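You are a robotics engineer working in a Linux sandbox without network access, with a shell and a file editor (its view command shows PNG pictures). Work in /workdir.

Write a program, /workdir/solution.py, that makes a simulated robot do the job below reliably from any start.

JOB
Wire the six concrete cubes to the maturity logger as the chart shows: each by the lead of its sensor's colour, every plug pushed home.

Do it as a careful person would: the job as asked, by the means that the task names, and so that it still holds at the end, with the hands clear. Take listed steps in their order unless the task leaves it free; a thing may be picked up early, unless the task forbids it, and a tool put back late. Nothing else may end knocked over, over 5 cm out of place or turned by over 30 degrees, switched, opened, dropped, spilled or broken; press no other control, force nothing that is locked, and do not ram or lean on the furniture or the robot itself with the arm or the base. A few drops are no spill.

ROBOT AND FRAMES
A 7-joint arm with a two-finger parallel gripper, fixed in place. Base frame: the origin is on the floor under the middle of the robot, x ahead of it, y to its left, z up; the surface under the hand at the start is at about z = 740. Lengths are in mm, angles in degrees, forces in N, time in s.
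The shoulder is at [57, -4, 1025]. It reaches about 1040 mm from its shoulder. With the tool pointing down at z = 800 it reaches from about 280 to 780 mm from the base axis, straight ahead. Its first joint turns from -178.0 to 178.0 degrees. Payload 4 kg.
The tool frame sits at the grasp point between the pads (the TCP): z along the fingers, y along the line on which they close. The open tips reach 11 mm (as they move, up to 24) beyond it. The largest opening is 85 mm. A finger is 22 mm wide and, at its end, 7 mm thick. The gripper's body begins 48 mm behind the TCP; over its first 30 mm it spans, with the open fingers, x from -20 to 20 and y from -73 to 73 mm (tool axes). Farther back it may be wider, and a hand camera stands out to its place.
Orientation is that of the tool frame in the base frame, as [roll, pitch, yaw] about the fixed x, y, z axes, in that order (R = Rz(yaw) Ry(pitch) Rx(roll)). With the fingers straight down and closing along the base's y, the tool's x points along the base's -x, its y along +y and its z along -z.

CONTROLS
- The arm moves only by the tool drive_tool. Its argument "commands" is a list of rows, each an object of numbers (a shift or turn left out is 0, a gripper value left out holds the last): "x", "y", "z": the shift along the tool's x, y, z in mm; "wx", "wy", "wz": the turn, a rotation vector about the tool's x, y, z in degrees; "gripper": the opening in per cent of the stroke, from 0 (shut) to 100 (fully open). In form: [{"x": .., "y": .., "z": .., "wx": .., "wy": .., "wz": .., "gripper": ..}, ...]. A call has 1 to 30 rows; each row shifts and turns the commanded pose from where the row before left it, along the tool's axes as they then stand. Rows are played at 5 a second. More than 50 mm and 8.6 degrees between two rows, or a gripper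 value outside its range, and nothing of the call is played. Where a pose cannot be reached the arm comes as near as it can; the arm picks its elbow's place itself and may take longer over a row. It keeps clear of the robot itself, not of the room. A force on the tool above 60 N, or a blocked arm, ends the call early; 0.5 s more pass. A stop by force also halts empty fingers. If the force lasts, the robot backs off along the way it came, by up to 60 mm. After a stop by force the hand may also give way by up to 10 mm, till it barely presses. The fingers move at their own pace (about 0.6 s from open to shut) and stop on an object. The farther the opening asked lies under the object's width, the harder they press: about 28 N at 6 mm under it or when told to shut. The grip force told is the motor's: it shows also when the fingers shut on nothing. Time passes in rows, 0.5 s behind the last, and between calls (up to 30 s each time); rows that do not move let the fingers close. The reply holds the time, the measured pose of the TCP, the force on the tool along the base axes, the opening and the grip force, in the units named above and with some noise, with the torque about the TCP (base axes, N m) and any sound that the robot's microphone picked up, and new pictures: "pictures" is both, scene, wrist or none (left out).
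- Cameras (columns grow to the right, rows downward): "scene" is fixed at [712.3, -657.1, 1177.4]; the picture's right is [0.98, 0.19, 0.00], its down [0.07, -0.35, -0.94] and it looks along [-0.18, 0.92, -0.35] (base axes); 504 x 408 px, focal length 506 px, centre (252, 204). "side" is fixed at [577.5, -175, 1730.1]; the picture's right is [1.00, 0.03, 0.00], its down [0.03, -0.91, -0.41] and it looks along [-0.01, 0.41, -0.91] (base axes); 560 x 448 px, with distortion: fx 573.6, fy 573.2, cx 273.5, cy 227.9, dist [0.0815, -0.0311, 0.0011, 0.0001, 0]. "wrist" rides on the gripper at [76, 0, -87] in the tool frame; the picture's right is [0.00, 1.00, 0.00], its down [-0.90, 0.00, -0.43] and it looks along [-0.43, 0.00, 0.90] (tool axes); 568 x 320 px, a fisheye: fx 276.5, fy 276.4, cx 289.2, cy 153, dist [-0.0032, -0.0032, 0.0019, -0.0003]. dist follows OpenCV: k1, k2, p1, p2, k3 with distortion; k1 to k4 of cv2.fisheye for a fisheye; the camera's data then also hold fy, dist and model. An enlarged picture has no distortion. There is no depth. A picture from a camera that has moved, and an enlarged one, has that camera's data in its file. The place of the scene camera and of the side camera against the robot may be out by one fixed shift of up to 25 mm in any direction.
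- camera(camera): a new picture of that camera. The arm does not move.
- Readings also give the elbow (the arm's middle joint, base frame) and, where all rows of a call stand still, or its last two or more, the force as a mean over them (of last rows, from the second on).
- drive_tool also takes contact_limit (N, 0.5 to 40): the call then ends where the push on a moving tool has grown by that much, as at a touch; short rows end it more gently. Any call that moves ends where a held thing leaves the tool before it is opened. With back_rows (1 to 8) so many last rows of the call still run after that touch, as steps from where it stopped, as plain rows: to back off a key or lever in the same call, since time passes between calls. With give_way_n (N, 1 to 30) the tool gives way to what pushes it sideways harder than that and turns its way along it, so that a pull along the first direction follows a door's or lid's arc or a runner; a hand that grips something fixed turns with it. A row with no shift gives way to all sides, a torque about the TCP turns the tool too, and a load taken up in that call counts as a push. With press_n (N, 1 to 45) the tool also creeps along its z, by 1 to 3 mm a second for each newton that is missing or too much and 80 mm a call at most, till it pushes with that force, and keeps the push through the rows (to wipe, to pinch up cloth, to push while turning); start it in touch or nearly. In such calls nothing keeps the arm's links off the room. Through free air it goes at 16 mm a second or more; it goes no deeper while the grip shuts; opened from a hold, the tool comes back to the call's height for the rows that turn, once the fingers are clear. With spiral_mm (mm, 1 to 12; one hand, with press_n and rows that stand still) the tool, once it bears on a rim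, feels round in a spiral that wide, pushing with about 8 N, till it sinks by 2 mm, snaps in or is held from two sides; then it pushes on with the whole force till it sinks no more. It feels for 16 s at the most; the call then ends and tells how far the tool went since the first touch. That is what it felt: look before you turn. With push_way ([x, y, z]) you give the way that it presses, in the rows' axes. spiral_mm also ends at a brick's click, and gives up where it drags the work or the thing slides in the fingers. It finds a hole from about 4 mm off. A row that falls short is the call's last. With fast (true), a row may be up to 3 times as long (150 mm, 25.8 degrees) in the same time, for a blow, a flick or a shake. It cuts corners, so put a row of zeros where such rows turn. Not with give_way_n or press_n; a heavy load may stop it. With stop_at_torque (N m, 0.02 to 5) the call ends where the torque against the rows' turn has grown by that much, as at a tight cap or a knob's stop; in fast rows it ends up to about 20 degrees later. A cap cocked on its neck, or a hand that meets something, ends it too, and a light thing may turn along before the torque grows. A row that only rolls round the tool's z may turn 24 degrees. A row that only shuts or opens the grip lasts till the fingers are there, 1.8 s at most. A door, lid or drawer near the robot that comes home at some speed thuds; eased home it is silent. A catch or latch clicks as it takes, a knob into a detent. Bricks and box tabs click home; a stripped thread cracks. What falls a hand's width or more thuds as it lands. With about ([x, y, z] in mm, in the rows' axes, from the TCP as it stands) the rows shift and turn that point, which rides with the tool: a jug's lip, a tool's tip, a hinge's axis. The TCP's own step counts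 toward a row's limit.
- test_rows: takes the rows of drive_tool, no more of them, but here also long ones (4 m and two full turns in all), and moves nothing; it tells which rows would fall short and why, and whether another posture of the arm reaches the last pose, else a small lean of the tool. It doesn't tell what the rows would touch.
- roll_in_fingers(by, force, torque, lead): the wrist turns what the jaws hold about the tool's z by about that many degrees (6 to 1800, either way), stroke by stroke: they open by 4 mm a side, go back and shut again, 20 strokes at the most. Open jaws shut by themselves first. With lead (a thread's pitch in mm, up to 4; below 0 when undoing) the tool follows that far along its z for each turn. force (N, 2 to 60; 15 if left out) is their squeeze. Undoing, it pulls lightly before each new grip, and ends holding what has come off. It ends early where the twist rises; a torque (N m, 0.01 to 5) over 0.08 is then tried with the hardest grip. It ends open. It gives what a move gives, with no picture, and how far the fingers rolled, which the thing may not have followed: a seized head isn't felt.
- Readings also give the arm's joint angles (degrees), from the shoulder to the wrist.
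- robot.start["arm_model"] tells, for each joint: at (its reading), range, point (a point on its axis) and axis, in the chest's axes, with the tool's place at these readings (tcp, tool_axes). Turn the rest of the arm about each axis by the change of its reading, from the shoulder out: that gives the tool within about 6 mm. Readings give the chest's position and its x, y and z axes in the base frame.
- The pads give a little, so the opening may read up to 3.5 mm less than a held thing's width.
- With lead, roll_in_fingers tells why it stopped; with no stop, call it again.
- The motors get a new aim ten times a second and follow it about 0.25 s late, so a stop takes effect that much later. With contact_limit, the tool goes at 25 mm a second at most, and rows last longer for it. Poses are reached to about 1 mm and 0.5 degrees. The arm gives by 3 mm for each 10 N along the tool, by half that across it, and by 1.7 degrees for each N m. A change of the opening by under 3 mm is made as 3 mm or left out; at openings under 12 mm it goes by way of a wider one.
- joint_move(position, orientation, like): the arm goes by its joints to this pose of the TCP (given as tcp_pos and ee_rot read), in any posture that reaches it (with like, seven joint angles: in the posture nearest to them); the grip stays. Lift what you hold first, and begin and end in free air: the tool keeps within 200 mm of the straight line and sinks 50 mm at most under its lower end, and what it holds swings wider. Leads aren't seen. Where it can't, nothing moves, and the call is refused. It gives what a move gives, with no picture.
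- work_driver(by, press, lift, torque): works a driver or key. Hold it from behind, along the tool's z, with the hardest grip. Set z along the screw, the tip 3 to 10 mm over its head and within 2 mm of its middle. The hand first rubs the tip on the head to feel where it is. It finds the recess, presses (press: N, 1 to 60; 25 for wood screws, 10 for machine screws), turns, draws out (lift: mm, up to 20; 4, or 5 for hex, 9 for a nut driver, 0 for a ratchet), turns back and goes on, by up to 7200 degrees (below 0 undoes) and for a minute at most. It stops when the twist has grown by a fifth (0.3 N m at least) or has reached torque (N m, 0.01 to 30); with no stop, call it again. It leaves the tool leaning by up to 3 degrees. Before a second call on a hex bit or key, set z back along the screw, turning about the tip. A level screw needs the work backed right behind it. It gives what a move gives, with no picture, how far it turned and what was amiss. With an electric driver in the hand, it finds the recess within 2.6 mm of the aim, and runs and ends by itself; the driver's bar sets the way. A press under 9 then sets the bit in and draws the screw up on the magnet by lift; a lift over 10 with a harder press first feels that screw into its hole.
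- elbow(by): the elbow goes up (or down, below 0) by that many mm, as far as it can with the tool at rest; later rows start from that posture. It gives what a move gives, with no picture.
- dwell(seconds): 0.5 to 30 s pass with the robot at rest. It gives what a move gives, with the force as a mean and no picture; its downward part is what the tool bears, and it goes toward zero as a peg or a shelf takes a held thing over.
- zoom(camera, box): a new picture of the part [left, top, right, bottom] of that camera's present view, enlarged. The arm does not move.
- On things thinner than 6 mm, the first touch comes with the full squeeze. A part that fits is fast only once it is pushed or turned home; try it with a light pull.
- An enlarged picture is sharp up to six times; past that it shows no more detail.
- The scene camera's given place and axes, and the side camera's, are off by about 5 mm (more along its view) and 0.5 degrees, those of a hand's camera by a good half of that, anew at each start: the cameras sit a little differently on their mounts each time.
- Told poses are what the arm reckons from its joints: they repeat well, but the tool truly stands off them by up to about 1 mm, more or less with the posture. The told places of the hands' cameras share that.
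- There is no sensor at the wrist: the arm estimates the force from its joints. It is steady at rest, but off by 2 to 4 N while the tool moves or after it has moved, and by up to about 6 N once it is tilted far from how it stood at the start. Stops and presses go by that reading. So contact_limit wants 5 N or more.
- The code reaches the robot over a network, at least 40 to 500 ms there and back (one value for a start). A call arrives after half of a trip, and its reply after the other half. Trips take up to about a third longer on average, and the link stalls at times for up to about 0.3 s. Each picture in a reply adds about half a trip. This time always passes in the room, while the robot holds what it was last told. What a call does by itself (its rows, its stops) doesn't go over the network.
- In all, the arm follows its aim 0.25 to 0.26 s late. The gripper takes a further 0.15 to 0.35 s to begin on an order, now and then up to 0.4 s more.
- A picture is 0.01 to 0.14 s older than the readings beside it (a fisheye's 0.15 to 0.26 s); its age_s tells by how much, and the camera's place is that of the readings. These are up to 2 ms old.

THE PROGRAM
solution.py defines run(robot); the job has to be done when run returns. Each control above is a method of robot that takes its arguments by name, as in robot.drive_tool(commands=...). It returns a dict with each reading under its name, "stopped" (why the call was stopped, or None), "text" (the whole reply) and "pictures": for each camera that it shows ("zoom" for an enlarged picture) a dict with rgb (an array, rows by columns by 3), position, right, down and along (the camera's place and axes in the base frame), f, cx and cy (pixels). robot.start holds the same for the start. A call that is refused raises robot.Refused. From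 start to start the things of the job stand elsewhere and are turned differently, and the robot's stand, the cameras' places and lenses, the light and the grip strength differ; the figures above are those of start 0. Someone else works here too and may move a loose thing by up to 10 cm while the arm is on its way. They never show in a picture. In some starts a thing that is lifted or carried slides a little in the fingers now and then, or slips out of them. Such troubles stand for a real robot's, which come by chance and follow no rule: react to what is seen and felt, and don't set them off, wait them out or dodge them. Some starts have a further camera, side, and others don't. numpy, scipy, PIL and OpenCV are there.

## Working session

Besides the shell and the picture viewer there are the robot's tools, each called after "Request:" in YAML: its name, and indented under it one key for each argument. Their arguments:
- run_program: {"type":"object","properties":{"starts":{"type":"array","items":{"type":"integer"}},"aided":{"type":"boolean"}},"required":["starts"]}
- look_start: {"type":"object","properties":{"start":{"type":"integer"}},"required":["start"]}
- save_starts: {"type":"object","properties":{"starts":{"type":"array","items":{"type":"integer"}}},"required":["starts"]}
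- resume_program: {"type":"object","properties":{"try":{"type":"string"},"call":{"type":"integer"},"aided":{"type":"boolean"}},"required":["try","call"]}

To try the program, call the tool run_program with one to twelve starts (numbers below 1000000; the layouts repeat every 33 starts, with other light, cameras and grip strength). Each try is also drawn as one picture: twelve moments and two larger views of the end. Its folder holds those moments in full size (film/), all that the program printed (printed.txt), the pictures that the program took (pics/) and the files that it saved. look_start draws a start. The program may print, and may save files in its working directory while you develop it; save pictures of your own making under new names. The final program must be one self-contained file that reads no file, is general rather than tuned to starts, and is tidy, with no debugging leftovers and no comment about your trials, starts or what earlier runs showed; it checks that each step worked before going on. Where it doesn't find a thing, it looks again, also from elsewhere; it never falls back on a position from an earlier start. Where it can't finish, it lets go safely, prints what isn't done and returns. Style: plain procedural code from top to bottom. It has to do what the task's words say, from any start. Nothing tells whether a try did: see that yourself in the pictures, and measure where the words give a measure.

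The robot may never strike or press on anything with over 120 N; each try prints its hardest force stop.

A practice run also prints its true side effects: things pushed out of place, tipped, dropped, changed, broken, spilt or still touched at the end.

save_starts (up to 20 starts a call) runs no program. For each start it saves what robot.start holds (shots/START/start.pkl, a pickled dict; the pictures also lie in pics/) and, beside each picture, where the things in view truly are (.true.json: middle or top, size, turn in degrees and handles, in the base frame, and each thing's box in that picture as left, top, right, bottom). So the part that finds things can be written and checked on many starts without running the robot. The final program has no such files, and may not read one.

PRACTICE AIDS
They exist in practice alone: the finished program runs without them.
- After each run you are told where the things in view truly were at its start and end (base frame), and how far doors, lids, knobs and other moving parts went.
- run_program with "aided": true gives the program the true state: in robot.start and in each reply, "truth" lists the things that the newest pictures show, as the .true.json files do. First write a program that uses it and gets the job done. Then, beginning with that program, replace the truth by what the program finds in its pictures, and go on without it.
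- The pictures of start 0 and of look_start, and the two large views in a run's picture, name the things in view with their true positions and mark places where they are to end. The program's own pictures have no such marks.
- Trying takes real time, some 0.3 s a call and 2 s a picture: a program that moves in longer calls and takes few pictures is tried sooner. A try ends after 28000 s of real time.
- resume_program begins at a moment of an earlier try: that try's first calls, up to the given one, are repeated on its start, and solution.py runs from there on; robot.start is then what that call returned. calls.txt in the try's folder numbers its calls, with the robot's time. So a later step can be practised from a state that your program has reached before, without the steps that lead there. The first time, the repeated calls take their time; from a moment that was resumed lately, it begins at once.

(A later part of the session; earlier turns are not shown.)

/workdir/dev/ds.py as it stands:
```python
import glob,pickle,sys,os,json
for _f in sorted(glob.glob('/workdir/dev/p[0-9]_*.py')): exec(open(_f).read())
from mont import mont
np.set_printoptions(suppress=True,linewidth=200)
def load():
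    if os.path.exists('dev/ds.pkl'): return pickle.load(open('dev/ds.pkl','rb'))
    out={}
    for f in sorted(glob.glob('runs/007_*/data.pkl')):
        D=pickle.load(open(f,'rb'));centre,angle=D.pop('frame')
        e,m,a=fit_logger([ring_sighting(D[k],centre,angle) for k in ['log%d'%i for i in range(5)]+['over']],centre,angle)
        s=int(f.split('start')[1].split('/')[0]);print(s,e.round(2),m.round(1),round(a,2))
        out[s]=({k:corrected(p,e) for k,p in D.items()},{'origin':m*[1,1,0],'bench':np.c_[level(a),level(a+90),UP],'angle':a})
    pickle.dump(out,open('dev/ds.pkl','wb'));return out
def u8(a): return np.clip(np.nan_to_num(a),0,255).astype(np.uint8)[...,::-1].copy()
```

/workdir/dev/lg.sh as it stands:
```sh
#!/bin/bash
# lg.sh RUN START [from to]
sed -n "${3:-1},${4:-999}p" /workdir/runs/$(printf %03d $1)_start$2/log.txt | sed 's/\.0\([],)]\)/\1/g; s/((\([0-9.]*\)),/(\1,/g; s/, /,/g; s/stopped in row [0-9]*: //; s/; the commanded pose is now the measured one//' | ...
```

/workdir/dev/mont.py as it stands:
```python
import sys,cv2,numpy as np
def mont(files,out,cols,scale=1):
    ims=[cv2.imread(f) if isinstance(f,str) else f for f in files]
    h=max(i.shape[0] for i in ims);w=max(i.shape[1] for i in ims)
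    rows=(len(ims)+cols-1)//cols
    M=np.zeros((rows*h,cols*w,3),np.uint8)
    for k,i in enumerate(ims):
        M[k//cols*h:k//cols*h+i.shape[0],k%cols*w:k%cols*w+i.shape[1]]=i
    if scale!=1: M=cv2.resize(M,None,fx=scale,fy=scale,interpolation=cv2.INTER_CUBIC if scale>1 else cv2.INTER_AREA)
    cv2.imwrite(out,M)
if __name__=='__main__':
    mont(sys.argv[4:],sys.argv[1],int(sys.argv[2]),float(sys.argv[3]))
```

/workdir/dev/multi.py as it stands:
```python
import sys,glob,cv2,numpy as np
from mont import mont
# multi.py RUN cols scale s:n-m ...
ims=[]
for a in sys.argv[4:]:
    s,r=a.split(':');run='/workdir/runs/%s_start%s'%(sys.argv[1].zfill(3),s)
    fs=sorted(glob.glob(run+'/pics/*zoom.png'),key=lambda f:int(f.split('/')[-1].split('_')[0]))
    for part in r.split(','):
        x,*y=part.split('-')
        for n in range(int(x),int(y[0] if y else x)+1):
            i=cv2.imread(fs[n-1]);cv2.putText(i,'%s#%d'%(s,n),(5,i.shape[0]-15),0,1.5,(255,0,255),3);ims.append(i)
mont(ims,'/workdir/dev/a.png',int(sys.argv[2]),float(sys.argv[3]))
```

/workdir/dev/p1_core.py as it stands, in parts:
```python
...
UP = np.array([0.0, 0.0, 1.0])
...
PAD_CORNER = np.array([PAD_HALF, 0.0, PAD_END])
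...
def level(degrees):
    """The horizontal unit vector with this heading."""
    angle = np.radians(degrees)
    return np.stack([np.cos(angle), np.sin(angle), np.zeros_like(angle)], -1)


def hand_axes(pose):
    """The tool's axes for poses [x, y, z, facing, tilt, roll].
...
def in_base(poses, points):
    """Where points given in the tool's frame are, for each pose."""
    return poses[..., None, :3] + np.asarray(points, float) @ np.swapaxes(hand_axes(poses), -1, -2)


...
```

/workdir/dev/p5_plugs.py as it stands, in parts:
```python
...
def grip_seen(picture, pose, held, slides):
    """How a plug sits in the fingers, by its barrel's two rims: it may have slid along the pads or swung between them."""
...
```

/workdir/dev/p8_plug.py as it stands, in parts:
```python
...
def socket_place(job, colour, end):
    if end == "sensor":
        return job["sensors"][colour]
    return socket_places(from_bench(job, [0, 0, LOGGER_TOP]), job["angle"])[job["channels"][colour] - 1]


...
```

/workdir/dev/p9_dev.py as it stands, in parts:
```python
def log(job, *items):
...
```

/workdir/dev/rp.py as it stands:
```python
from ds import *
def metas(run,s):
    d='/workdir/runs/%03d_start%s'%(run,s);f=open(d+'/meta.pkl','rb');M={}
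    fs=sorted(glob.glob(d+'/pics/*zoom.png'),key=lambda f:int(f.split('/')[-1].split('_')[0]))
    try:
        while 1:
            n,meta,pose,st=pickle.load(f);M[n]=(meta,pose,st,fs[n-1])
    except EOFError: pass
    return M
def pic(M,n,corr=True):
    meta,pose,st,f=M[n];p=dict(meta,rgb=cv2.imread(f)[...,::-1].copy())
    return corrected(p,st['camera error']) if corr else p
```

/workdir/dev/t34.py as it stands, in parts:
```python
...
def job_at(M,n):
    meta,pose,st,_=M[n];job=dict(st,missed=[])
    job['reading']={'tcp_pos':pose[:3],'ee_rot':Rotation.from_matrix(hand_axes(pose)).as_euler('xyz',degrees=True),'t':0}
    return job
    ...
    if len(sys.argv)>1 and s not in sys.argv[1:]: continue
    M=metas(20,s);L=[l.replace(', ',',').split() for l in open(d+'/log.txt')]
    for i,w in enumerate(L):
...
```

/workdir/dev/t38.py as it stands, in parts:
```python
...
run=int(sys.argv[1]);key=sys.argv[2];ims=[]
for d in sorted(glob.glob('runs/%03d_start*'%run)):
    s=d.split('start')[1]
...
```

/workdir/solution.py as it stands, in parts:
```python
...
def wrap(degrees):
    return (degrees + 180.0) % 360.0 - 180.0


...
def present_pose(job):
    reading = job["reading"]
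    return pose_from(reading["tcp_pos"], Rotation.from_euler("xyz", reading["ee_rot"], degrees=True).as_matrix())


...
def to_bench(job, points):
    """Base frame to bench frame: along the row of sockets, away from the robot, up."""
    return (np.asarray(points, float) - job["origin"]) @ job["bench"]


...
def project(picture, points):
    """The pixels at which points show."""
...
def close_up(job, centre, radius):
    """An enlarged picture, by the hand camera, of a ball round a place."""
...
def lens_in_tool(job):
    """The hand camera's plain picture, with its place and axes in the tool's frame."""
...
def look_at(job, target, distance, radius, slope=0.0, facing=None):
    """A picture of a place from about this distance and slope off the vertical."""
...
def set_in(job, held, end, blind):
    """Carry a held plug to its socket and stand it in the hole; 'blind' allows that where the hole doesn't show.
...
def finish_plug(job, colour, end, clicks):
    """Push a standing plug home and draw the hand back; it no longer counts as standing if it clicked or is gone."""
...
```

View /workdir/dev/a.png

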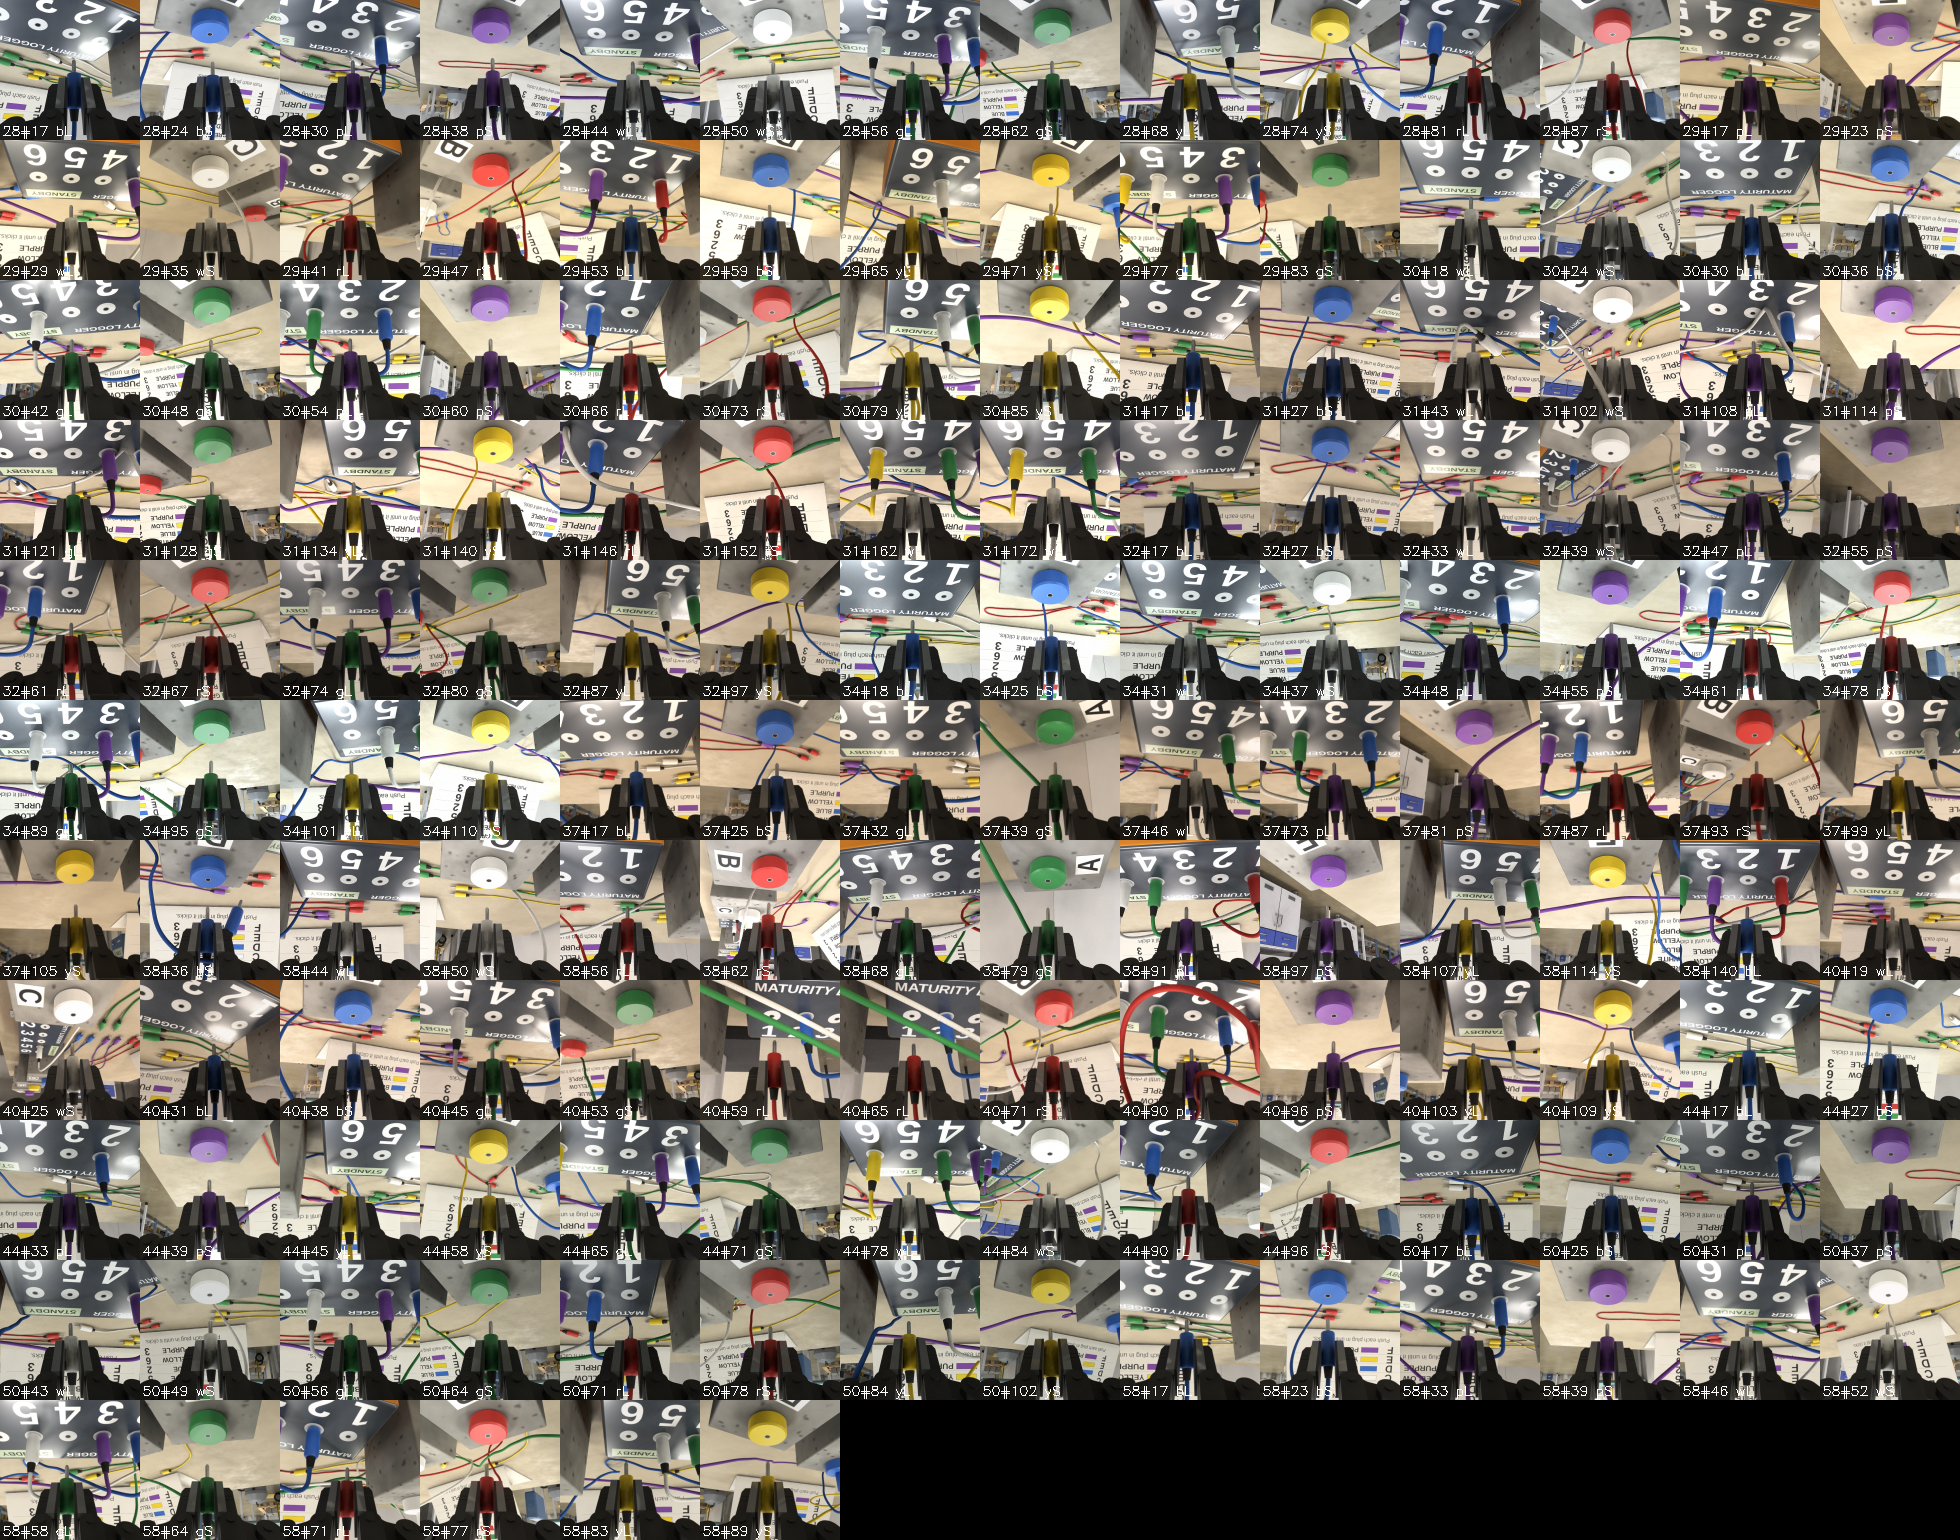

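```bash
cd /workdir; cat > dev/t39.py <<'E'
from t34 import *
import re
rows=[]
for run in map(int,sys.argv[1:]):
  for d in sorted(glob.glob('runs/%03d_start*'%run)):
    s=d.split('start')[1];M=metas(run,s)
    L=[l.replace(', ',',').split() for l in open(d+'/log.txt')]
    for i,w in enumerate(L):
        if w[2]=='==': col,end=w[3:5]
        if w[2]=='push' and float(w[3])>2 and float(w[3])<9:
            n=int(w[1][1:])+1
            if n not in M: continue
            job=job_at(M,n);p=pic(M,n);pose=M[n][1];hole=socket_place(job,col,end)
            c=in_base(pose,[PAD_CORNER])[0]
            ax=hand_axes(pose);ways=level(np.array([pose[3],pose[3]+90]))
            held={'middle':((hole+12*UP-pose[:3])@ax)*[1,0,1],'pin':-UP@ax}
            g=grip_seen(p,pose,held,(-9,4))
            F=eval(L[i-1][5])[0]
            rows.append((run,s,n,col[0]+end[0].upper(),int(w[5]),c[2]-hole[2],*(ways@(c-hole)),F,g['slide'],g['swing'],g['score']))
for r in sorted(rows,key=lambda r:r[5]):
    if abs(r[5]-np.median([q[5] for q in rows]))>1.2 or abs(r[9]-np.median([q[9] for q in rows]))>1 or not r[4]: print('%d %s#%d %s click %d z %.1f off %.1f %.1f F %.0f | slide %.1f swing %.0f score %.2f'%r)
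a=np.array([r[5:] for r in rows if r[4]]);print(len(a));print(np.percentile(a,[0,2,10,50,90,98,100],axis=0).round(2))
E
python3 dev/t39.py 23 20
```

```text
20 24#56 pL click 0 z 15.4 off 1.6 1.3 F -0 | slide 1.6 swing 6 score 0.52
20 26#35 wL click 0 z 22.6 off 4.3 -1.4 F 5 | slide -2.8 swing -10 score 0.76
20 20#90 gS click 1 z 27.6 off 2.1 -1.0 F 5 | slide -3.2 swing 3 score 0.49
23 44#73 gS click 0 z 29.1 off 2.7 -0.5 F 10 | slide -1.0 swing 9 score 0.70
20 26#129 yS click 1 z 29.1 off 3.0 -1.6 F 13 | slide 0.4 swing 5 score 0.77
20 14#71 gS click 1 z 29.1 off 4.9 0.8 F 3 | slide 0.6 swing 1 score 0.66
23 38#101 pS click 1 z 30.4 off 0.1 0.4 F 13 | slide 1.6 swing -1 score 0.79
20 25#152 wS click 1 z 30.6 off 0.1 -1.9 F 7 | slide 0.6 swing 2 score 0.85
20 25#144 yS click 1 z 30.7 off 0.7 0.0 F 10 | slide 1.0 swing 0 score 0.90
23 44#60 yS click 0 z 30.7 off -6.2 0.9 F 1 | slide -4.0 swing -3 score 0.75
20 25#68 bS click 1 z 30.7 off 0.8 -1.0 F 8 | slide 1.2 swing 0 score 0.73
20 25#106 gS click 1 z 30.8 off 1.6 -1.9 F 8 | slide 1.6 swing -1 score 0.75
23 38#118 yS click 1 z 30.8 off 0.6 0.7 F 14 | slide 2.0 swing -1 score 0.92
23 34#91 gL click 1 z 30.9 off 0.8 1.2 F 8 | slide 1.0 swing 13 score 0.70
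23 34#80 rS click 1 z 30.9 off 0.0 -0.7 F 9 | slide 0.6 swing -2 score 0.74
20 25#49 bL click 1 z 31.0 off -0.1 -0.5 F 4 | slide 1.4 swing 8 score 1.01
23 44#74 gS click 1 z 31.1 off 1.0 -0.8 F 6 | slide -0.6 swing 8 score 0.74
20 14#39 wS click 1 z 31.1 off 0.5 0.2 F 1 | slide 1.2 swing 4 score 0.80
23 50#104 yS click 1 z 31.1 off 1.1 -0.2 F 10 | slide 0.6 swing 0 score 0.71
23 38#110 yL click 1 z 31.1 off -1.3 -0.2 F 6 | slide 2.0 swing 9 score 1.02
23 29#61 bS click 1 z 31.2 off 1.0 -0.8 F 10 | slide 0.6 swing -1 score 0.75
23 38#142 bL click 1 z 31.2 off 2.0 -0.1 F 4 | slide 2.2 swing 10 score 0.95
20 25#112 rL click 1 z 31.3 off -0.9 -0.9 F 1 | slide 1.6 swing 7 score 0.97
20 25#99 gL click 1 z 31.3 off -0.8 -0.9 F 7 | slide 2.2 swing 9 score 0.96
23 30#62 pS click 1 z 31.3 off -1.2 0.7 F 14 | slide 0.6 swing 1 score 0.64
23 34#97 gS click 1 z 31.3 off 1.5 -0.3 F 11 | slide 1.6 swing -1 score 0.76
23 38#71 gL click 1 z 31.3 off -0.4 -1.0 F 3 | slide 2.0 swing 10 score 0.99
23 34#104 yL click 1 z 31.4 off -0.2 -0.2 F 6 | slide 2.2 swing 8 score 0.93
23 40#105 yL click 1 z 31.4 off 0.5 -1.7 F 0 | slide 2.2 swing 13 score 0.93
23 32#76 gL click 1 z 31.5 off -0.2 0.6 F 7 | slide 2.2 swing 11 score 0.78
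20 23#94 yS click 1 z 31.5 off 1.5 0.0 F 11 | slide -1.6 swing -1 score 0.92
23 34#51 pL click 1 z 31.9 off 0.6 0.0 F 6 | slide 2.4 swing 9 score 0.83
23 40#21 wL click 1 z 32.0 off 1.3 -1.5 F 1 | slide 2.2 swing 12 score 1.10
23 50#45 wL click 1 z 32.0 off 1.5 0.8 F 7 | slide 2.2 swing 11 score 1.06
20 26#79 gL click 1 z 32.0 off -0.2 -0.8 F 4 | slide -2.2 swing -3 score 0.66
23 32#50 pL click 1 z 32.1 off 1.1 1.2 F 7 | slide 2.2 swing 14 score 0.87
23 32#35 wL click 1 z 32.2 off 1.5 0.7 F 8 | slide 2.4 swing 9 score 0.87
23 40#92 pL click 1 z 32.2 off 0.8 -1.1 F 0 | slide 2.2 swing 11 score 0.87
20 20#96 yL click 1 z 32.3 off 1.5 0.2 F 6 | slide 2.4 swing 4 score 0.68
23 31#164 wL click 1 z 32.5 off 1.8 -0.6 F 5 | slide 2.2 swing 5 score 0.68
23 34#20 bL click 1 z 32.5 off 1.5 0.0 F 5 | slide 2.6 swing 11 score 1.00
20 20#89 gS click 0 z 32.5 off -4.4 -1.5 F 4 | slide -5.6 swing -4 score 0.71
23 50#86 yL click 1 z 32.5 off 1.8 0.4 F 7 | slide 2.2 swing 11 score 0.95
20 20#74 bS click 1 z 32.6 off -1.1 0.8 F 11 | slide -1.0 swing -2 score 0.73
23 31#148 rL click 1 z 32.7 off 0.9 -0.6 F -0 | slide 2.6 swing 1 score 0.63
20 17#115 rS click 1 z 32.7 off -0.9 -0.4 F 6 | slide -0.2 swing -1 score 0.76
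20 21#57 gL click 1 z 32.9 off 0.9 1.2 F 7 | slide 2.4 swing 10 score 0.71
20 21#79 pL click 1 z 32.9 off 1.5 1.2 F 7 | slide -2.8 swing -23 score 0.60
23 29#37 wS click 1 z 33.0 off -1.0 -0.4 F -3 | slide -0.6 swing 3 score 0.91
20 27#64 pS click 1 z 33.1 off -0.0 0.1 F 11 | slide -0.2 swing -1 score 0.75
23 28#26 bS click 1 z 33.2 off -0.6 2.4 F 7 | slide -0.2 swing 1 score 0.67
20 16#64 gS click 1 z 33.3 off -0.1 -0.5 F 7 | slide -0.2 swing 0 score 0.73
23 30#32 bL click 1 z 33.4 off -1.1 1.1 F 6 | slide -0.2 swing 8 score 0.77
20 27#52 wS click 1 z 33.5 off -0.8 -0.9 F 2 | slide -0.6 swing -2 score 0.77
20 16#91 rS click 1 z 33.7 off 2.1 0.1 F 10 | slide -2.2 swing -3 score 0.82
23 31#104 wS click 1 z 33.8 off -0.6 1.0 F 3 | slide 0.8 swing 0 score 0.96
23 58#19 bL click 1 z 33.9 off 0.2 -0.6 F 3 | slide 1.0 swing 10 score 0.84
20 27#83 rL click 1 z 33.9 off 0.4 -0.3 F 1 | slide -0.0 swing -1 score 0.76
23 44#61 yS click 1 z 33.9 off -1.8 0.4 F 13 | slide 0.2 swing 1 score 0.79
23 40#73 rS click 1 z 34.0 off 1.1 -1.0 F 1 | slide 0.4 swing 2 score 0.71
23 28#40 pS click 1 z 34.2 off 1.4 0.9 F 14 | slide 0.6 swing 1 score 0.65
20 27#95 rS click 1 z 34.2 off 0.3 -0.3 F 0 | slide -0.2 swing 0 score 0.71
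20 27#94 rS click 0 z 34.8 off 0.4 0.4 F 8 | slide -4.6 swing -3 score 0.86
279
[[ 27.63  -3.28  -2.09  -5.4   -3.2  -23.     0.49]
 [ 30.71  -1.25  -1.65  -1.93  -0.78  -2.     0.57]
 [ 31.41  -0.74  -1.01   0.1    0.2   -1.     0.65]
 [ 32.57   0.57   0.09   5.1    1.     3.     0.82]
 [ 33.29   1.73   1.11  11.46   2.    11.     1.  ]
 [ 33.82   2.89   1.55  14.1    2.29  13.     1.11]
 [ 34.18   4.93   2.81  16.1    2.6   15.     1.17]]
```

```bash
cd /workdir; cat > dev/t40.py <<'E'
import glob,sys
for run in map(int,sys.argv[1:]):
  for d in sorted(glob.glob('runs/%03d_start*'%run)):
    s=d.split('start')[1]
    L=[l.replace(', ',',').split() for l in open(d+'/log.txt')]
    tag=''
    for i,w in enumerate(L):
        if w[2]=='==': tag=w[3][0]+w[4][0].upper()
        if w[2]=='way' and i+1<len(L):
            nx=L[i+1][2]
            if nx in('hole','laid','FORCE','STOPPED') and (int(w[10])>0 or abs(float(w[8]))>185 or float(w[3])>90):
                print(run,s,'L%d'%(i+1),w[1],tag,nx,' '.join(w[3:13]))
E
python3 dev/t40.py 23 20; grep -c "hole\|laid" runs/023*/log.txt
```

```text
23 28 L235 #80 rL hole 212.31 212.31 n 8 turn -225.46 flips 0 top 980.00
23 31 L77 #31 wL laid 8.52 229.22 n 10 turn -30.03 flips 1 top 910.00
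23 38 L265 #86 pL laid 197.42 197.42 n 7 turn -29.89 flips 0 top 960.00
23 58 L66 #28 pL laid 100.32 111.66 n 8 turn -150.06 flips 1 top 835.00
20 12 L65 #28 wL laid 95.15 99.03 n 4 turn 0.04 flips 0 top 870.00
20 12 L202 #76 gS hole 191.59 191.59 n 9 turn -139.83 flips 0 top 980.00
20 17 L220 #76 gS FORCE 76.14 89.30 n 5 turn -0.09 flips 1 top 960.00
20 26 L190 #79 gS FORCE 64.14 64.14 n 4 turn -209.41 flips 0 top 1019.77
runs/023_start28/log.txt:19
runs/023_start29/log.txt:17
runs/023_start30/log.txt:16
runs/023_start31/log.txt:32
runs/023_start32/log.txt:22
runs/023_start34/log.txt:27
runs/023_start37/log.txt:20
runs/023_start38/log.txt:32
runs/023_start40/log.txt:25
runs/023_start44/log.txt:22
runs/023_start50/log.txt:25
runs/023_start58/log.txt:19
```

```bash
cd /workdir/dev; bash lg.sh 23 38 18 93 | grep -v " way " | cut -c1-150; python3 multi.py 23 6 0.55 38:14-31,122,127-130,140
```

```text
118 #13 == blue logger
135 #14 blue [(0.99,[61,113,746],177),(0.89,[59,77,746],174)] ('fetching',156,[-10,-30,14],False)
148 #15  near [(0.85,[1.9,-3],3),(0.83,[36.4,-4.7],3)]
148 #15  grasp ('fetching',124,False,True)
167 #16  near [(0.98,[0.1,3.3],-3),(0.8,[35,2.3],-4)]
167 #16  grasp ('fetching',110,False,True)
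178 #16  take fetching touch 0.42 width 0.00 miss 10.62 up 1.20
192 #17 blue [(0.99,[61,113,746],177),(0.87,[58,76,746],168)] ('drawing',173,[146,45,0],False)
209 #18  near []
219 #18  take drawing touch 0.39 width 1.60 miss 3.03 up 0.60
220 #18  spot [20,250] turn 0.00 cost 13.57
230 #18  laid True 2.96 1.60 swing False
251 #19  near []
261 #20 blue [(0.93,[60,119,746],162),(0.7,[107,111,746],-31)] ('fetching',70,[0,20,0],False)
286 #21  near [(0.96,[8.5,50.1],-169),(0.79,[1.8,2.5],1)]
286 #21  grasp ('fetching',58,False,True)
295 #21  take fetching touch 1.03 width 11.60 miss 2.41 up 1.20
296 #21  spot [160,130] turn -15.00 cost 7.67
298 #21   STOPPED the held thing left the tool
301 #21  laid False 87.93 12.00 swing True
326 #22 blue [(0.96,[59,117,746],167),(0.72,[107,111,746],-34)] ('fetching',66,[0,20,0],False)
351 #23  near [(0.98,[6.9,50.6],-164),(0.77,[2.8,1.7],5)]
351 #23  grasp ('fetching',55,False,True)
365 #23  take fetching touch 1.13 width 12.00 miss 2.40 up 1.20
367 #23  spot [160,130] turn -15.00 cost 7.56
374 #23  laid True 1.97 12.00 swing False
386 #24  near [(0.98,[5,52.4],-146),(0.83,[2,-1.7],0)]
386 #24  grasp ('fetching',58,False,True)
399 #24  take fetching touch 0.73 width 11.60 miss 2.82 up 1.20
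401 #24  spot [160,130] turn 0.00 cost 0.12
406 #24  laid True 0.91 11.60 swing True
419 #24  take plugging touch 1.13 width 12.00 miss 2.74 up 1.20
420 #25  grip -16.60 -3 1.02
432 #25  take plugging touch 1.03 width 11.60 miss 3.11 up 1.20
433 #26  grip -16.00 0 0.94
441 #26  take plugging touch 1.13 width 11.60 miss 2.55 up 1.20
442 #27  grip -14.80 0 0.96
444 #27  spot [180,130] turn 0.00 cost 3.87
450 #27  laid True 0.21 11.60 swing True
458 #27  take plugging touch 0.93 width 11.60 miss 2.37 up 1.20
459 #28  grip -16.60 -1 0.97
467 #28  take plugging touch 1.83 width 11.60 miss 3.76 up 1.20
468 #29  grip -16.80 -1 0.89
476 #29  take plugging touch 1.33 width 11.20 miss 2.45 up 1.20
477 #30  grip -19.20 -3 0.95
478 #30  spot [200,130] turn 0.00 cost 3.93
485 #30  laid True 1.16 11.20 swing False
494 #31  near [(0.89,[12.8,16.8],0)]
494 #31  grasp ('fetching',65,False,True)
504 #31  take fetching touch 0.89 width 11.60 miss 2.88 up 1.20
505 #31  spot [200,150] turn 0.00 cost 10.53
511 #31  laid True 0.87 11.60 swing True
519 #31  take plugging touch 0.93 width 11.60 miss 2.44 up 1.20
520 #32  grip -1.20 0 0.88
522 #32  spot [200,130] turn -15.00 cost 7.67
527 #32  laid True 1.31 11.60 swing False
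531 #32 == blue sensor
```

View /workdir/dev/a.png

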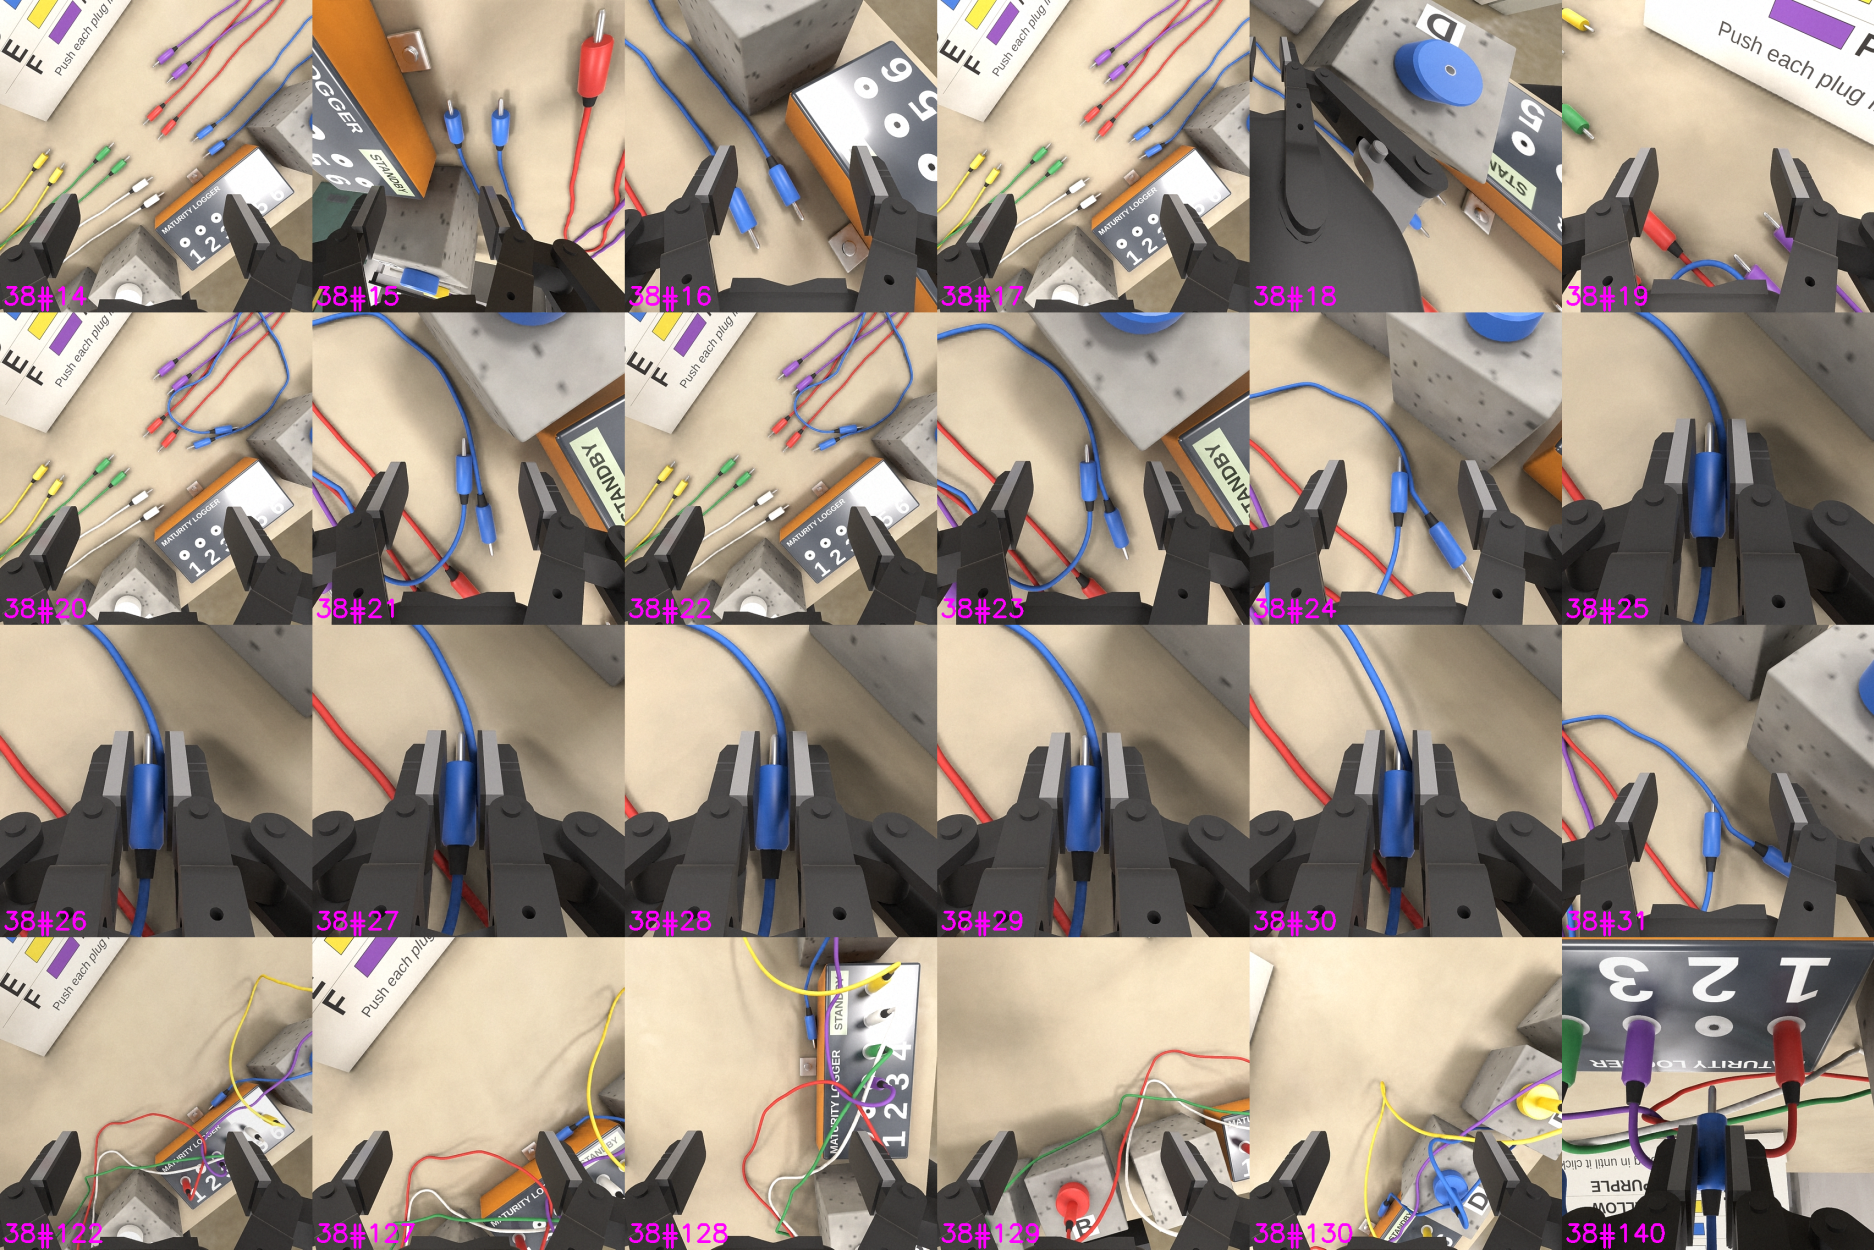

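```bash
cd /workdir; cat dev/build.sh dev/ed.py; tail -45 old/test21.py; awk 'NR<4' runs/023_start44/calls.txt | cut -c1-200; grep -n " 10[5-9][0-9]\.\| 11[45][0-9]\." runs/023_start44/calls.txt | cut -c1-150 | head -60; wc -l runs/023_start44/calls.txt
```

```text
#!/bin/bash
cd /workdir
if [ "$1" = final ]; then cat dev/p[1-8]_*.py | grep -v '# DEV$' > solution.py; else cat dev/p[1-9]_*.py > solution.py; fi
python3 -c "import ast;ast.parse(open('solution.py').read())"; wc -l solution.py
def sub(path, old, new):
    s=open(path).read()
    assert s.count(old)==1,(path,old[:50],s.count(old))
    open(path,'w').write(s.replace(old,new))
def between(path, a, b, new):
    s=open(path).read();i=s.index(a);j=s.index(b,i) if b else len(s)
    open(path,'w').write(s[:i]+new+s[j:])
P1,P2,P3,P4,P5,P6,P7,P8=['/workdir/dev/'+n for n in('p1_core.py','p2_see.py','p3_things.py','p4_chart.py','p5_plugs.py','p6_survey.py','p7_pick.py','p8_plug.py')]
    meta = {k: v for k, v in picture.items() if k != 'rgb'}
    state = {k: v for k, v in job.items() if k not in ('robot', 'reading', 'lens', 'clutter')}
    with open('meta.pkl', 'ab') as f:
        pickle.dump((job['n'], meta, present_pose(job), state), f)


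def moved_cubes(job, picture, along):
    out = {}
    for colour, place in job["first"].items():
        if abs(to_bench(job, place)[0] - along) < 180:
            found = [s for s in sensors_in(picture, place, 90) if np.linalg.norm(s["place"] - place) < 80]
            out[colour[0]] = round(np.linalg.norm(found[0]["place"] - place)) if found else None
    return out

_dg, _sp, _lo = drawing_grasp, stand_plug, lead_order
_seen = set()
def drawing_grasp(job, plug, near):
    g = _dg(job, plug, near)
    if g and job.get("force"): g["cost"] -= 80
    return g
_pg = plugging_grasp
def plugging_grasp(job, plug, near):
    return None if job.get("force") else _pg(job, plug, near)
_ld = lay_down
def lay_down(job, *a, **k):
    job["force"] = False
    close_up(job, in_base(present_pose(job), [[0, 0, 20]])[0], 90)
    return _ld(job, *a, **k)
_si = set_in
def set_in(job, held, end, blind):
    if end == "logger" and len(job["plugged"]) == 2 and not _seen:
        _seen.add(1)
        place = from_bench(job, [-30, -25, LOGGER_TOP + 8])
        pose = pose_with(held["middle"], place, job["angle"] - 60, 50)
        log(job, "TEST top", travel(job, shifted(pose, UP * 30), CARRY_HEIGHT, 30))
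        go(job, pose, step=4, contact_limit=6); let_go(job, 28, UP * 55)
        job["fallen"] = True
        return None, True
    return _si(job, held, end, blind)
def stand_plug(job, colour, end):
    job["force"] = True
    return _sp(job, colour, end)
def lead_order(job):
    _seen.clear()
    return _lo(job)[:2]
1 7.7 s joint_move
2 10.2 s joint_move
3 11.4 s dwell
557:557 1051.0 s drive_tool
558:558 1052.3 s drive_tool
559:559 1055.0 s drive_tool
560:560 1056.1 s drive_tool
561:561 1057.8 s drive_tool
562:562 1059.0 s dwell
563:563 1059.2 s zoom
564:564 1060.8 s drive_tool
565:565 1063.5 s joint_move
566:566 1068.2 s joint_move
567:567 1071.8 s joint_move
568:568 1074.3 s joint_move
569:569 1077.2 s joint_move
570:570 1079.1 s joint_move
571:571 1080.3 s dwell
572:572 1080.5 s zoom
573:573 1082.5 s drive_tool
574:574 1086.2 s drive_tool
575:575 1087.4 s dwell
576:576 1087.6 s zoom
577:577 1089.4 s drive_tool
578:578 1090.8 s drive_tool
579:579 1092.5 s drive_tool
580:580 1093.8 s dwell
581:581 1095.7 s drive_tool
582:582 1097.5 s drive_tool
583:583 1099.4 s drive_tool
608:608 1141.4 s drive_tool
609:609 1142.6 s dwell
610:610 1142.8 s zoom
611:611 1145.0 s drive_tool
612:612 1146.6 s drive_tool
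613:613 1149.3 s joint_move
614:614 1152.5 s joint_move
615:615 1156.9 s joint_move
837 runs/023_start44/calls.txt
```

```bash
cd /workdir; cat > dev/res.py <<'E'
# res.py RUN START N HELD_N file : solution.py = dev build + embedded job state + test run()
from rp import *
import base64,subprocess
run,s,n,hn,f=int(sys.argv[1]),sys.argv[2],int(sys.argv[3]),int(sys.argv[4]),sys.argv[5]
M=metas(run,s);st=dict(M[n][2]);st['held']=M[hn][2].get('held')
subprocess.run(['bash','dev/build.sh'])
open('solution.py','a').write('''
import pickle, base64
def restore(robot):
    job = pickle.loads(base64.b64decode(%r))
    job.update(robot=robot, reading=robot.camera(camera="wrist"), n=0)
    job["lens"] = lens_in_tool(job)
    job["clutter"] = {"corner": np.array([-600.0, 1000, 743]), "gaps": np.full((2000, 2000), 50, np.float32)}
    return job
''' % base64.b64encode(pickle.dumps(st)).decode()+open(f).read())
E
cat > dev/x4.py <<'E'
def run(robot):
    job = restore(robot)
    global move_joints
    mj = move_joints
    def spy(job, joints, halvings=4):
        r = mj(job, joints, halvings)
        p = present_pose(job)
        log(job, "at", to_bench(job, p[:3]).round(), round(wrap(p[3] - job["angle"])), p[4:].round())
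        if job.get("spy"):
            px = project(robot.camera(camera="scene")["pictures"]["scene"], p[:3] - 50 * UP)
            px = np.clip(px, 90, [414, 318])
            robot.zoom(camera="scene", box=[float(v) for v in (px[0] - 90, px[1] - 90, px[0] + 90, px[1] + 90)]); job["n"] += 1
            close_up(job, in_base(p, [[0, 0, 30]])[0], 75)
        return r
    move_joints = spy
    job["spy"] = True
    clicks = job["clicks"]
    pose, shows = set_in(job, job["held"], "sensor", False)
    job["spy"] = False
    job["standing"]["green", "sensor"] = pose
    finish_plug(job, "green", "sensor", clicks)
    hole = socket_place(job, "green", "sensor")
    close_up(job, hole + 15 * UP, 50)
    for colour, end in sorted(job["plugged"], key=lambda k: to_bench(job, socket_place(job, *k))[0]):
        hole = socket_place(job, colour, end)
        for slope, turn in ((-55, -90), (-55, -130)):
            look_at(job, hole + 18 * UP, 210, 40, slope, job["angle"] + turn)
            log(job, "seat", colour, end)
E
python3 dev/res.py 23 44 70 72 dev/x4.py
```

```text
1705 solution.py
```

Request:
resume_program:
  try: "023_start44"
  call: 564

```text
start 44: the program crashed; ended at 1067 s after 1 calls; force stops 1, the hardest at 61 N; side effects: ml green lead a is still touched; picture: runs/024_start44/film.png
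truly, at the start (base frame, mm): green probe lead middle [517.0, 374.0, 744.0]; green probe plug middle [646.0, 282.0, 746.0], turned -148.0 degrees; green probe plug middle [676.0, 301.0, 746.0], turned 32.0 degrees; red probe lead middle [887.0, 49.0, 743.0]; red probe plug middle [772.0, 173.0, 746.0], turned -140.0 degrees; red probe plug middle [793.0, 208.0, 746.0], turned -145.0 degrees; white probe lead middle [512.0, 355.0, 742.0]; white probe plug middle [582.0, 193.0, 746.0], turned -151.0 degrees; white probe plug middle [612.0, 210.0, 746.0], turned 29.0 degrees; blue probe lead middle [746.0, 4.0, 742.0]; blue probe plug middle [603.0, 112.0, 746.0], turned -146.0 degrees; blue probe plug middle [632.0, 131.0, 746.0], turned -146.0 degrees; yellow probe lead middle [543.0, 517.0, 742.0]; yellow probe plug middle [597.0, 349.0, 746.0], turned 24.0 degrees; yellow probe plug middle [630.0, 363.0, 746.0], turned 24.0 degrees; purple probe lead middle [853.0, -2.0, 743.0]
truly, at the end (base frame, mm): green probe lead middle [471.0, 254.0, 783.0]; green probe plug middle [647.0, 282.0, 780.0], turned -140.0 degrees; green probe plug middle [500.0, 95.0, 804.0], turned -122.0 degrees; red probe lead middle [796.0, 35.0, 743.0]; red probe plug middle [749.0, 204.0, 746.0], turned -175.0 degrees; red probe plug middle [793.0, 208.0, 746.0], turned -145.0 degrees; white probe lead middle [499.0, 386.0, 742.0]; white probe plug middle [559.0, 220.0, 746.0], turned -160.0 degrees; white probe plug middle [582.0, 232.0, 746.0], turned -159.0 degrees; blue probe lead middle [607.0, 46.0, 808.0]; blue probe plug middle [453.0, 141.0, 804.0], turned 78.0 degrees; blue probe plug middle [612.0, -52.0, 868.0], turned 6.0 degrees; yellow probe lead middle [661.0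, 164.0, 775.0]; yellow probe plug middle [622.0, 173.0, 746.0], turned -155.0 degrees; yellow probe plug middle [546.0, 48.0, 806.0], turned -115.0 degrees; purple probe lead middle [725.0, -18.0, 801.0]
Traceback (most recent call last):
  File "solution.py", line 1715, in run
    job = restore(robot)
  File "solution.py", line 1711, in restore
    job["lens"] = lens_in_tool(job)
                  ~~~~~~~~~~~~^^^^^
  File "solution.py", line 219, in lens_in_tool
    picture, pose = job["reading"]["pictures"]["wrist"], present_pose(job)
                                                         ~~~~~~~~~~~~^^^^^
  File "solution.py", line 117, in present_pose
    return pose_from(reading["tcp_pos"], Rotation.from_euler("xyz", reading["ee_rot"], degrees=True).as_matrix())
                     ~~~~~~~^^^^^^^^^^^
KeyError: 'tcp_pos'
```

```bash
cd /workdir; sed -i 's/reading=robot.camera(camera="wrist")/reading=robot.drive_tool(commands=[{"x": 0.0}], pictures="wrist")/' dev/res.py; python3 dev/res.py 23 44 70 72 dev/x4.py
```

```text
1705 solution.py
```

Request:
resume_program:
  try: "023_start44"
  call: 564

```text
start 44: the program ran to its end; ended at 1302 s after 154 calls; force stops 0; side effects: none; picture: runs/025_start44/film.png
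truly, at the start (base frame, mm): green probe lead middle [517.0, 374.0, 744.0]; green probe plug middle [646.0, 282.0, 746.0], turned -148.0 degrees; green probe plug middle [676.0, 301.0, 746.0], turned 32.0 degrees; red probe lead middle [887.0, 49.0, 743.0]; red probe plug middle [772.0, 173.0, 746.0], turned -140.0 degrees; red probe plug middle [793.0, 208.0, 746.0], turned -145.0 degrees; white probe lead middle [512.0, 355.0, 742.0]; white probe plug middle [582.0, 193.0, 746.0], turned -151.0 degrees; white probe plug middle [612.0, 210.0, 746.0], turned 29.0 degrees; blue probe lead middle [746.0, 4.0, 742.0]; blue probe plug middle [603.0, 112.0, 746.0], turned -146.0 degrees; blue probe plug middle [632.0, 131.0, 746.0], turned -146.0 degrees; yellow probe lead middle [543.0, 517.0, 742.0]; yellow probe plug middle [597.0, 349.0, 746.0], turned 24.0 degrees; yellow probe plug middle [630.0, 363.0, 746.0], turned 24.0 degrees; purple probe lead middle [853.0, -2.0, 743.0]
truly, at the end (base frame, mm): green probe lead middle [337.0, 301.0, 838.0]; green probe plug middle [184.0, 420.0, 868.0], turned -161.0 degrees; green probe plug middle [499.0, 95.0, 804.0], turned -123.0 degrees; red probe lead middle [796.0, 35.0, 743.0]; red probe plug middle [749.0, 204.0, 746.0], turned -175.0 degrees; red probe plug middle [793.0, 208.0, 746.0], turned -145.0 degrees; white probe lead middle [499.0, 386.0, 742.0]; white probe plug middle [559.0, 220.0, 746.0], turned -160.0 degrees; white probe plug middle [582.0, 232.0, 746.0], turned -159.0 degrees; blue probe lead middle [607.0, 45.0, 808.0]; blue probe plug middle [453.0, 141.0, 804.0], turned 78.0 degrees; blue probe plug middle [612.0, -52.0, 868.0], turned 6.0 degrees; yellow probe lead middle [661.0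, 164.0, 775.0]; yellow probe plug middle [622.0, 173.0, 746.0], turned -155.0 degrees; yellow probe plug middle [546.0, 48.0, 806.0], turned -115.0 degrees; purple probe lead middle [725.0, -18.0, 801.0]
```

```bash
cd /workdir/dev; bash lg.sh 25 44 | cut -c1-130 | head -60; python3 multi.py 25 6 0.6 44:1-18
```

```text
1067 #0   way 45.40 45.40 n 6 turn -102.61 flips 0 top 1030.00 q [62,33,-58,120,-108,-75,-140]
1070 #0 at [-28,220,870] -38 [28,0]
1077 #2 at [-28,170,915] -102 [-28,0]
1082 #4 at [-10,207,1030] -115 [-60,-0]
1087 #6 at [-87,108,931] -115 [-40,0]
1092 #8 at [-384,130,930] -115 [-40,-0]
1096 #10 at [-445,-9,931] -115 [-40,0]
1099 #13  hole facing -115.00 0.95 [-0.2,0.1] fit -0.40 1 1.11
1106 #14  poke [1,0] depth 8.33 fit -0.60 0 0.90 tip [0.5,-0.8,-7.9]
1111 #14  boot 5.60 [-0.3,-0.2,0.2]
1114 #14   bear (18,0,0) [8.1,0,0] [15.4,1.2,2] [-0.4,-0.3,-0.9] 5.60 0 
1116 #14   bear (30,0,0) [6.6,-0.5,-0.9] [23.8,-0.5,0.9] [-2.9,0.8,-0.6] 5.60 0 
1118 #14   bear (36,0,0) [5.5,0.2,-0.4] [28.9,2.6,3.2] [-7.5,1.9,-0.6] 5.60 1 
1120 #14   bear (26,0,0) [-1.3,0.4,-1.4] [26,1.4,0.2] [-7.5,1.9,-0.2] 5.60 1 
1122 #14   bear (3,0,0) [-10.4,0.4,-0.1] [5.3,1.6,-2.1] [-7.3,2.1,0.6] 5.60 1 
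1122 #14  push 5.60 click 1
1128 #16   way 57.27 57.27 n 3 turn 69.81 flips 0 top 1050.00 q [-24,40,-125,126,-128,-48,-32]
1131 #16 at [-439,-28,1051] -101 [-40,0]
1133 #16 at [-403,-74,954] -87 [-20,0]
1137 #16 at [-395,-34,1050] -45 [-37,-0]
1142 #17 seat green sensor
1142 #17   way 26.85 26.85 n 4 turn -55.31 flips 0 top 1050.00 q [28,11,-94,118,-128,-71,-109]
1144 #17 at [-394,-33,1050] -45 [-37,0]
1147 #17 at [-397,-100,982] -72 [-17,0]
1149 #17 at [-438,-70,988] -86 [-17,0]
1150 #17 at [-449,-66,1016] -94 [-27,2]
1152 #17 at [-454,-67,1033] -97 [-32,1]
1153 #17 at [-458,-68,1040] -99 [-34,0]
1154 #17 at [-459,-69,1045] -99 [-35,0]
1154 #17   REFUSED [108.7,366,1050,-144.8,-37,0] [28,10.7,-94.3,118,-128.4,-70.5,-108.8] [41,13,-78,115,-127,-68,-105]
1154 #17 at [-459,-69,1045] -99 [-35,0]
1154 #17 at [-459,-69,1045] -99 [-35,0]
1154 #17 at [-459,-69,1045] -99 [-35,0]
1154 #17 at [-459,-69,1045] -99 [-35,0]
1154 #17 at [-459,-69,1045] -99 [-35,0]
1157 #18 seat green sensor
1157 #18   way 16.13 16.13 n 3 turn -49.77 flips 0 top 993.10 q [5,15,-57,134,-110,-52,-127]
1159 #18 at [-364,-69,972] -113 [-37,-0]
1161 #18 at [-144,-36,918] -144 [-37,-0]
1162 #18 at [-100,-30,940] -150 [-37,0]
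1165 #19 seat blue logger
1165 #19   way 23.41 23.41 n 3 turn -70.03 flips 0 top 990.00 q [33,38,-23,78,-143,-98,-145]
1167 #19 at [-100,-18,940] -162 [-37,0]
1169 #19 at [-96,16,990] 164 [-37,-0]
1171 #19 at [-95,38,990] 140 [-37,-0]
1174 #20 seat blue logger
1174 #20   way 60.72 60.72 n 5 turn 129.94 flips 0 top 990.00 q [-83,36,-91,139,-140,-17,10]
1176 #20 at [-87,25,990] 153 [-37,0]
1179 #20 at [-55,-27,991] -155 [-37,0]
1181 #20 at [-71,-84,920] -142 [-17,-0]
1185 #20 at [-32,-66,940] -116 [-17,0]
1188 #20 at [-16,-92,929] -90 [-37,0]
1189 #21 seat purple logger
1189 #21   way 27.85 27.85 n 3 turn -70.02 flips 0 top 1050.00 q [-24,11,-89,117,-129,-72,-111]
1194 #21 at [-59,-61,940] -125 [-17,0]
1196 #21 at [-107,-88,929] -148 [-17,-0]
1198 #21 at [-103,-31,1050] -160 [-37,0]
1201 #22 seat purple logger
1201 #22   way 35.73 35.73 n 4 turn 69.80 flips 0 top 990.00 q [-82,49,-96,134,-123,-30,-3]
1204 #22 at [-103,-31,990] -160 [-37,-0]
```

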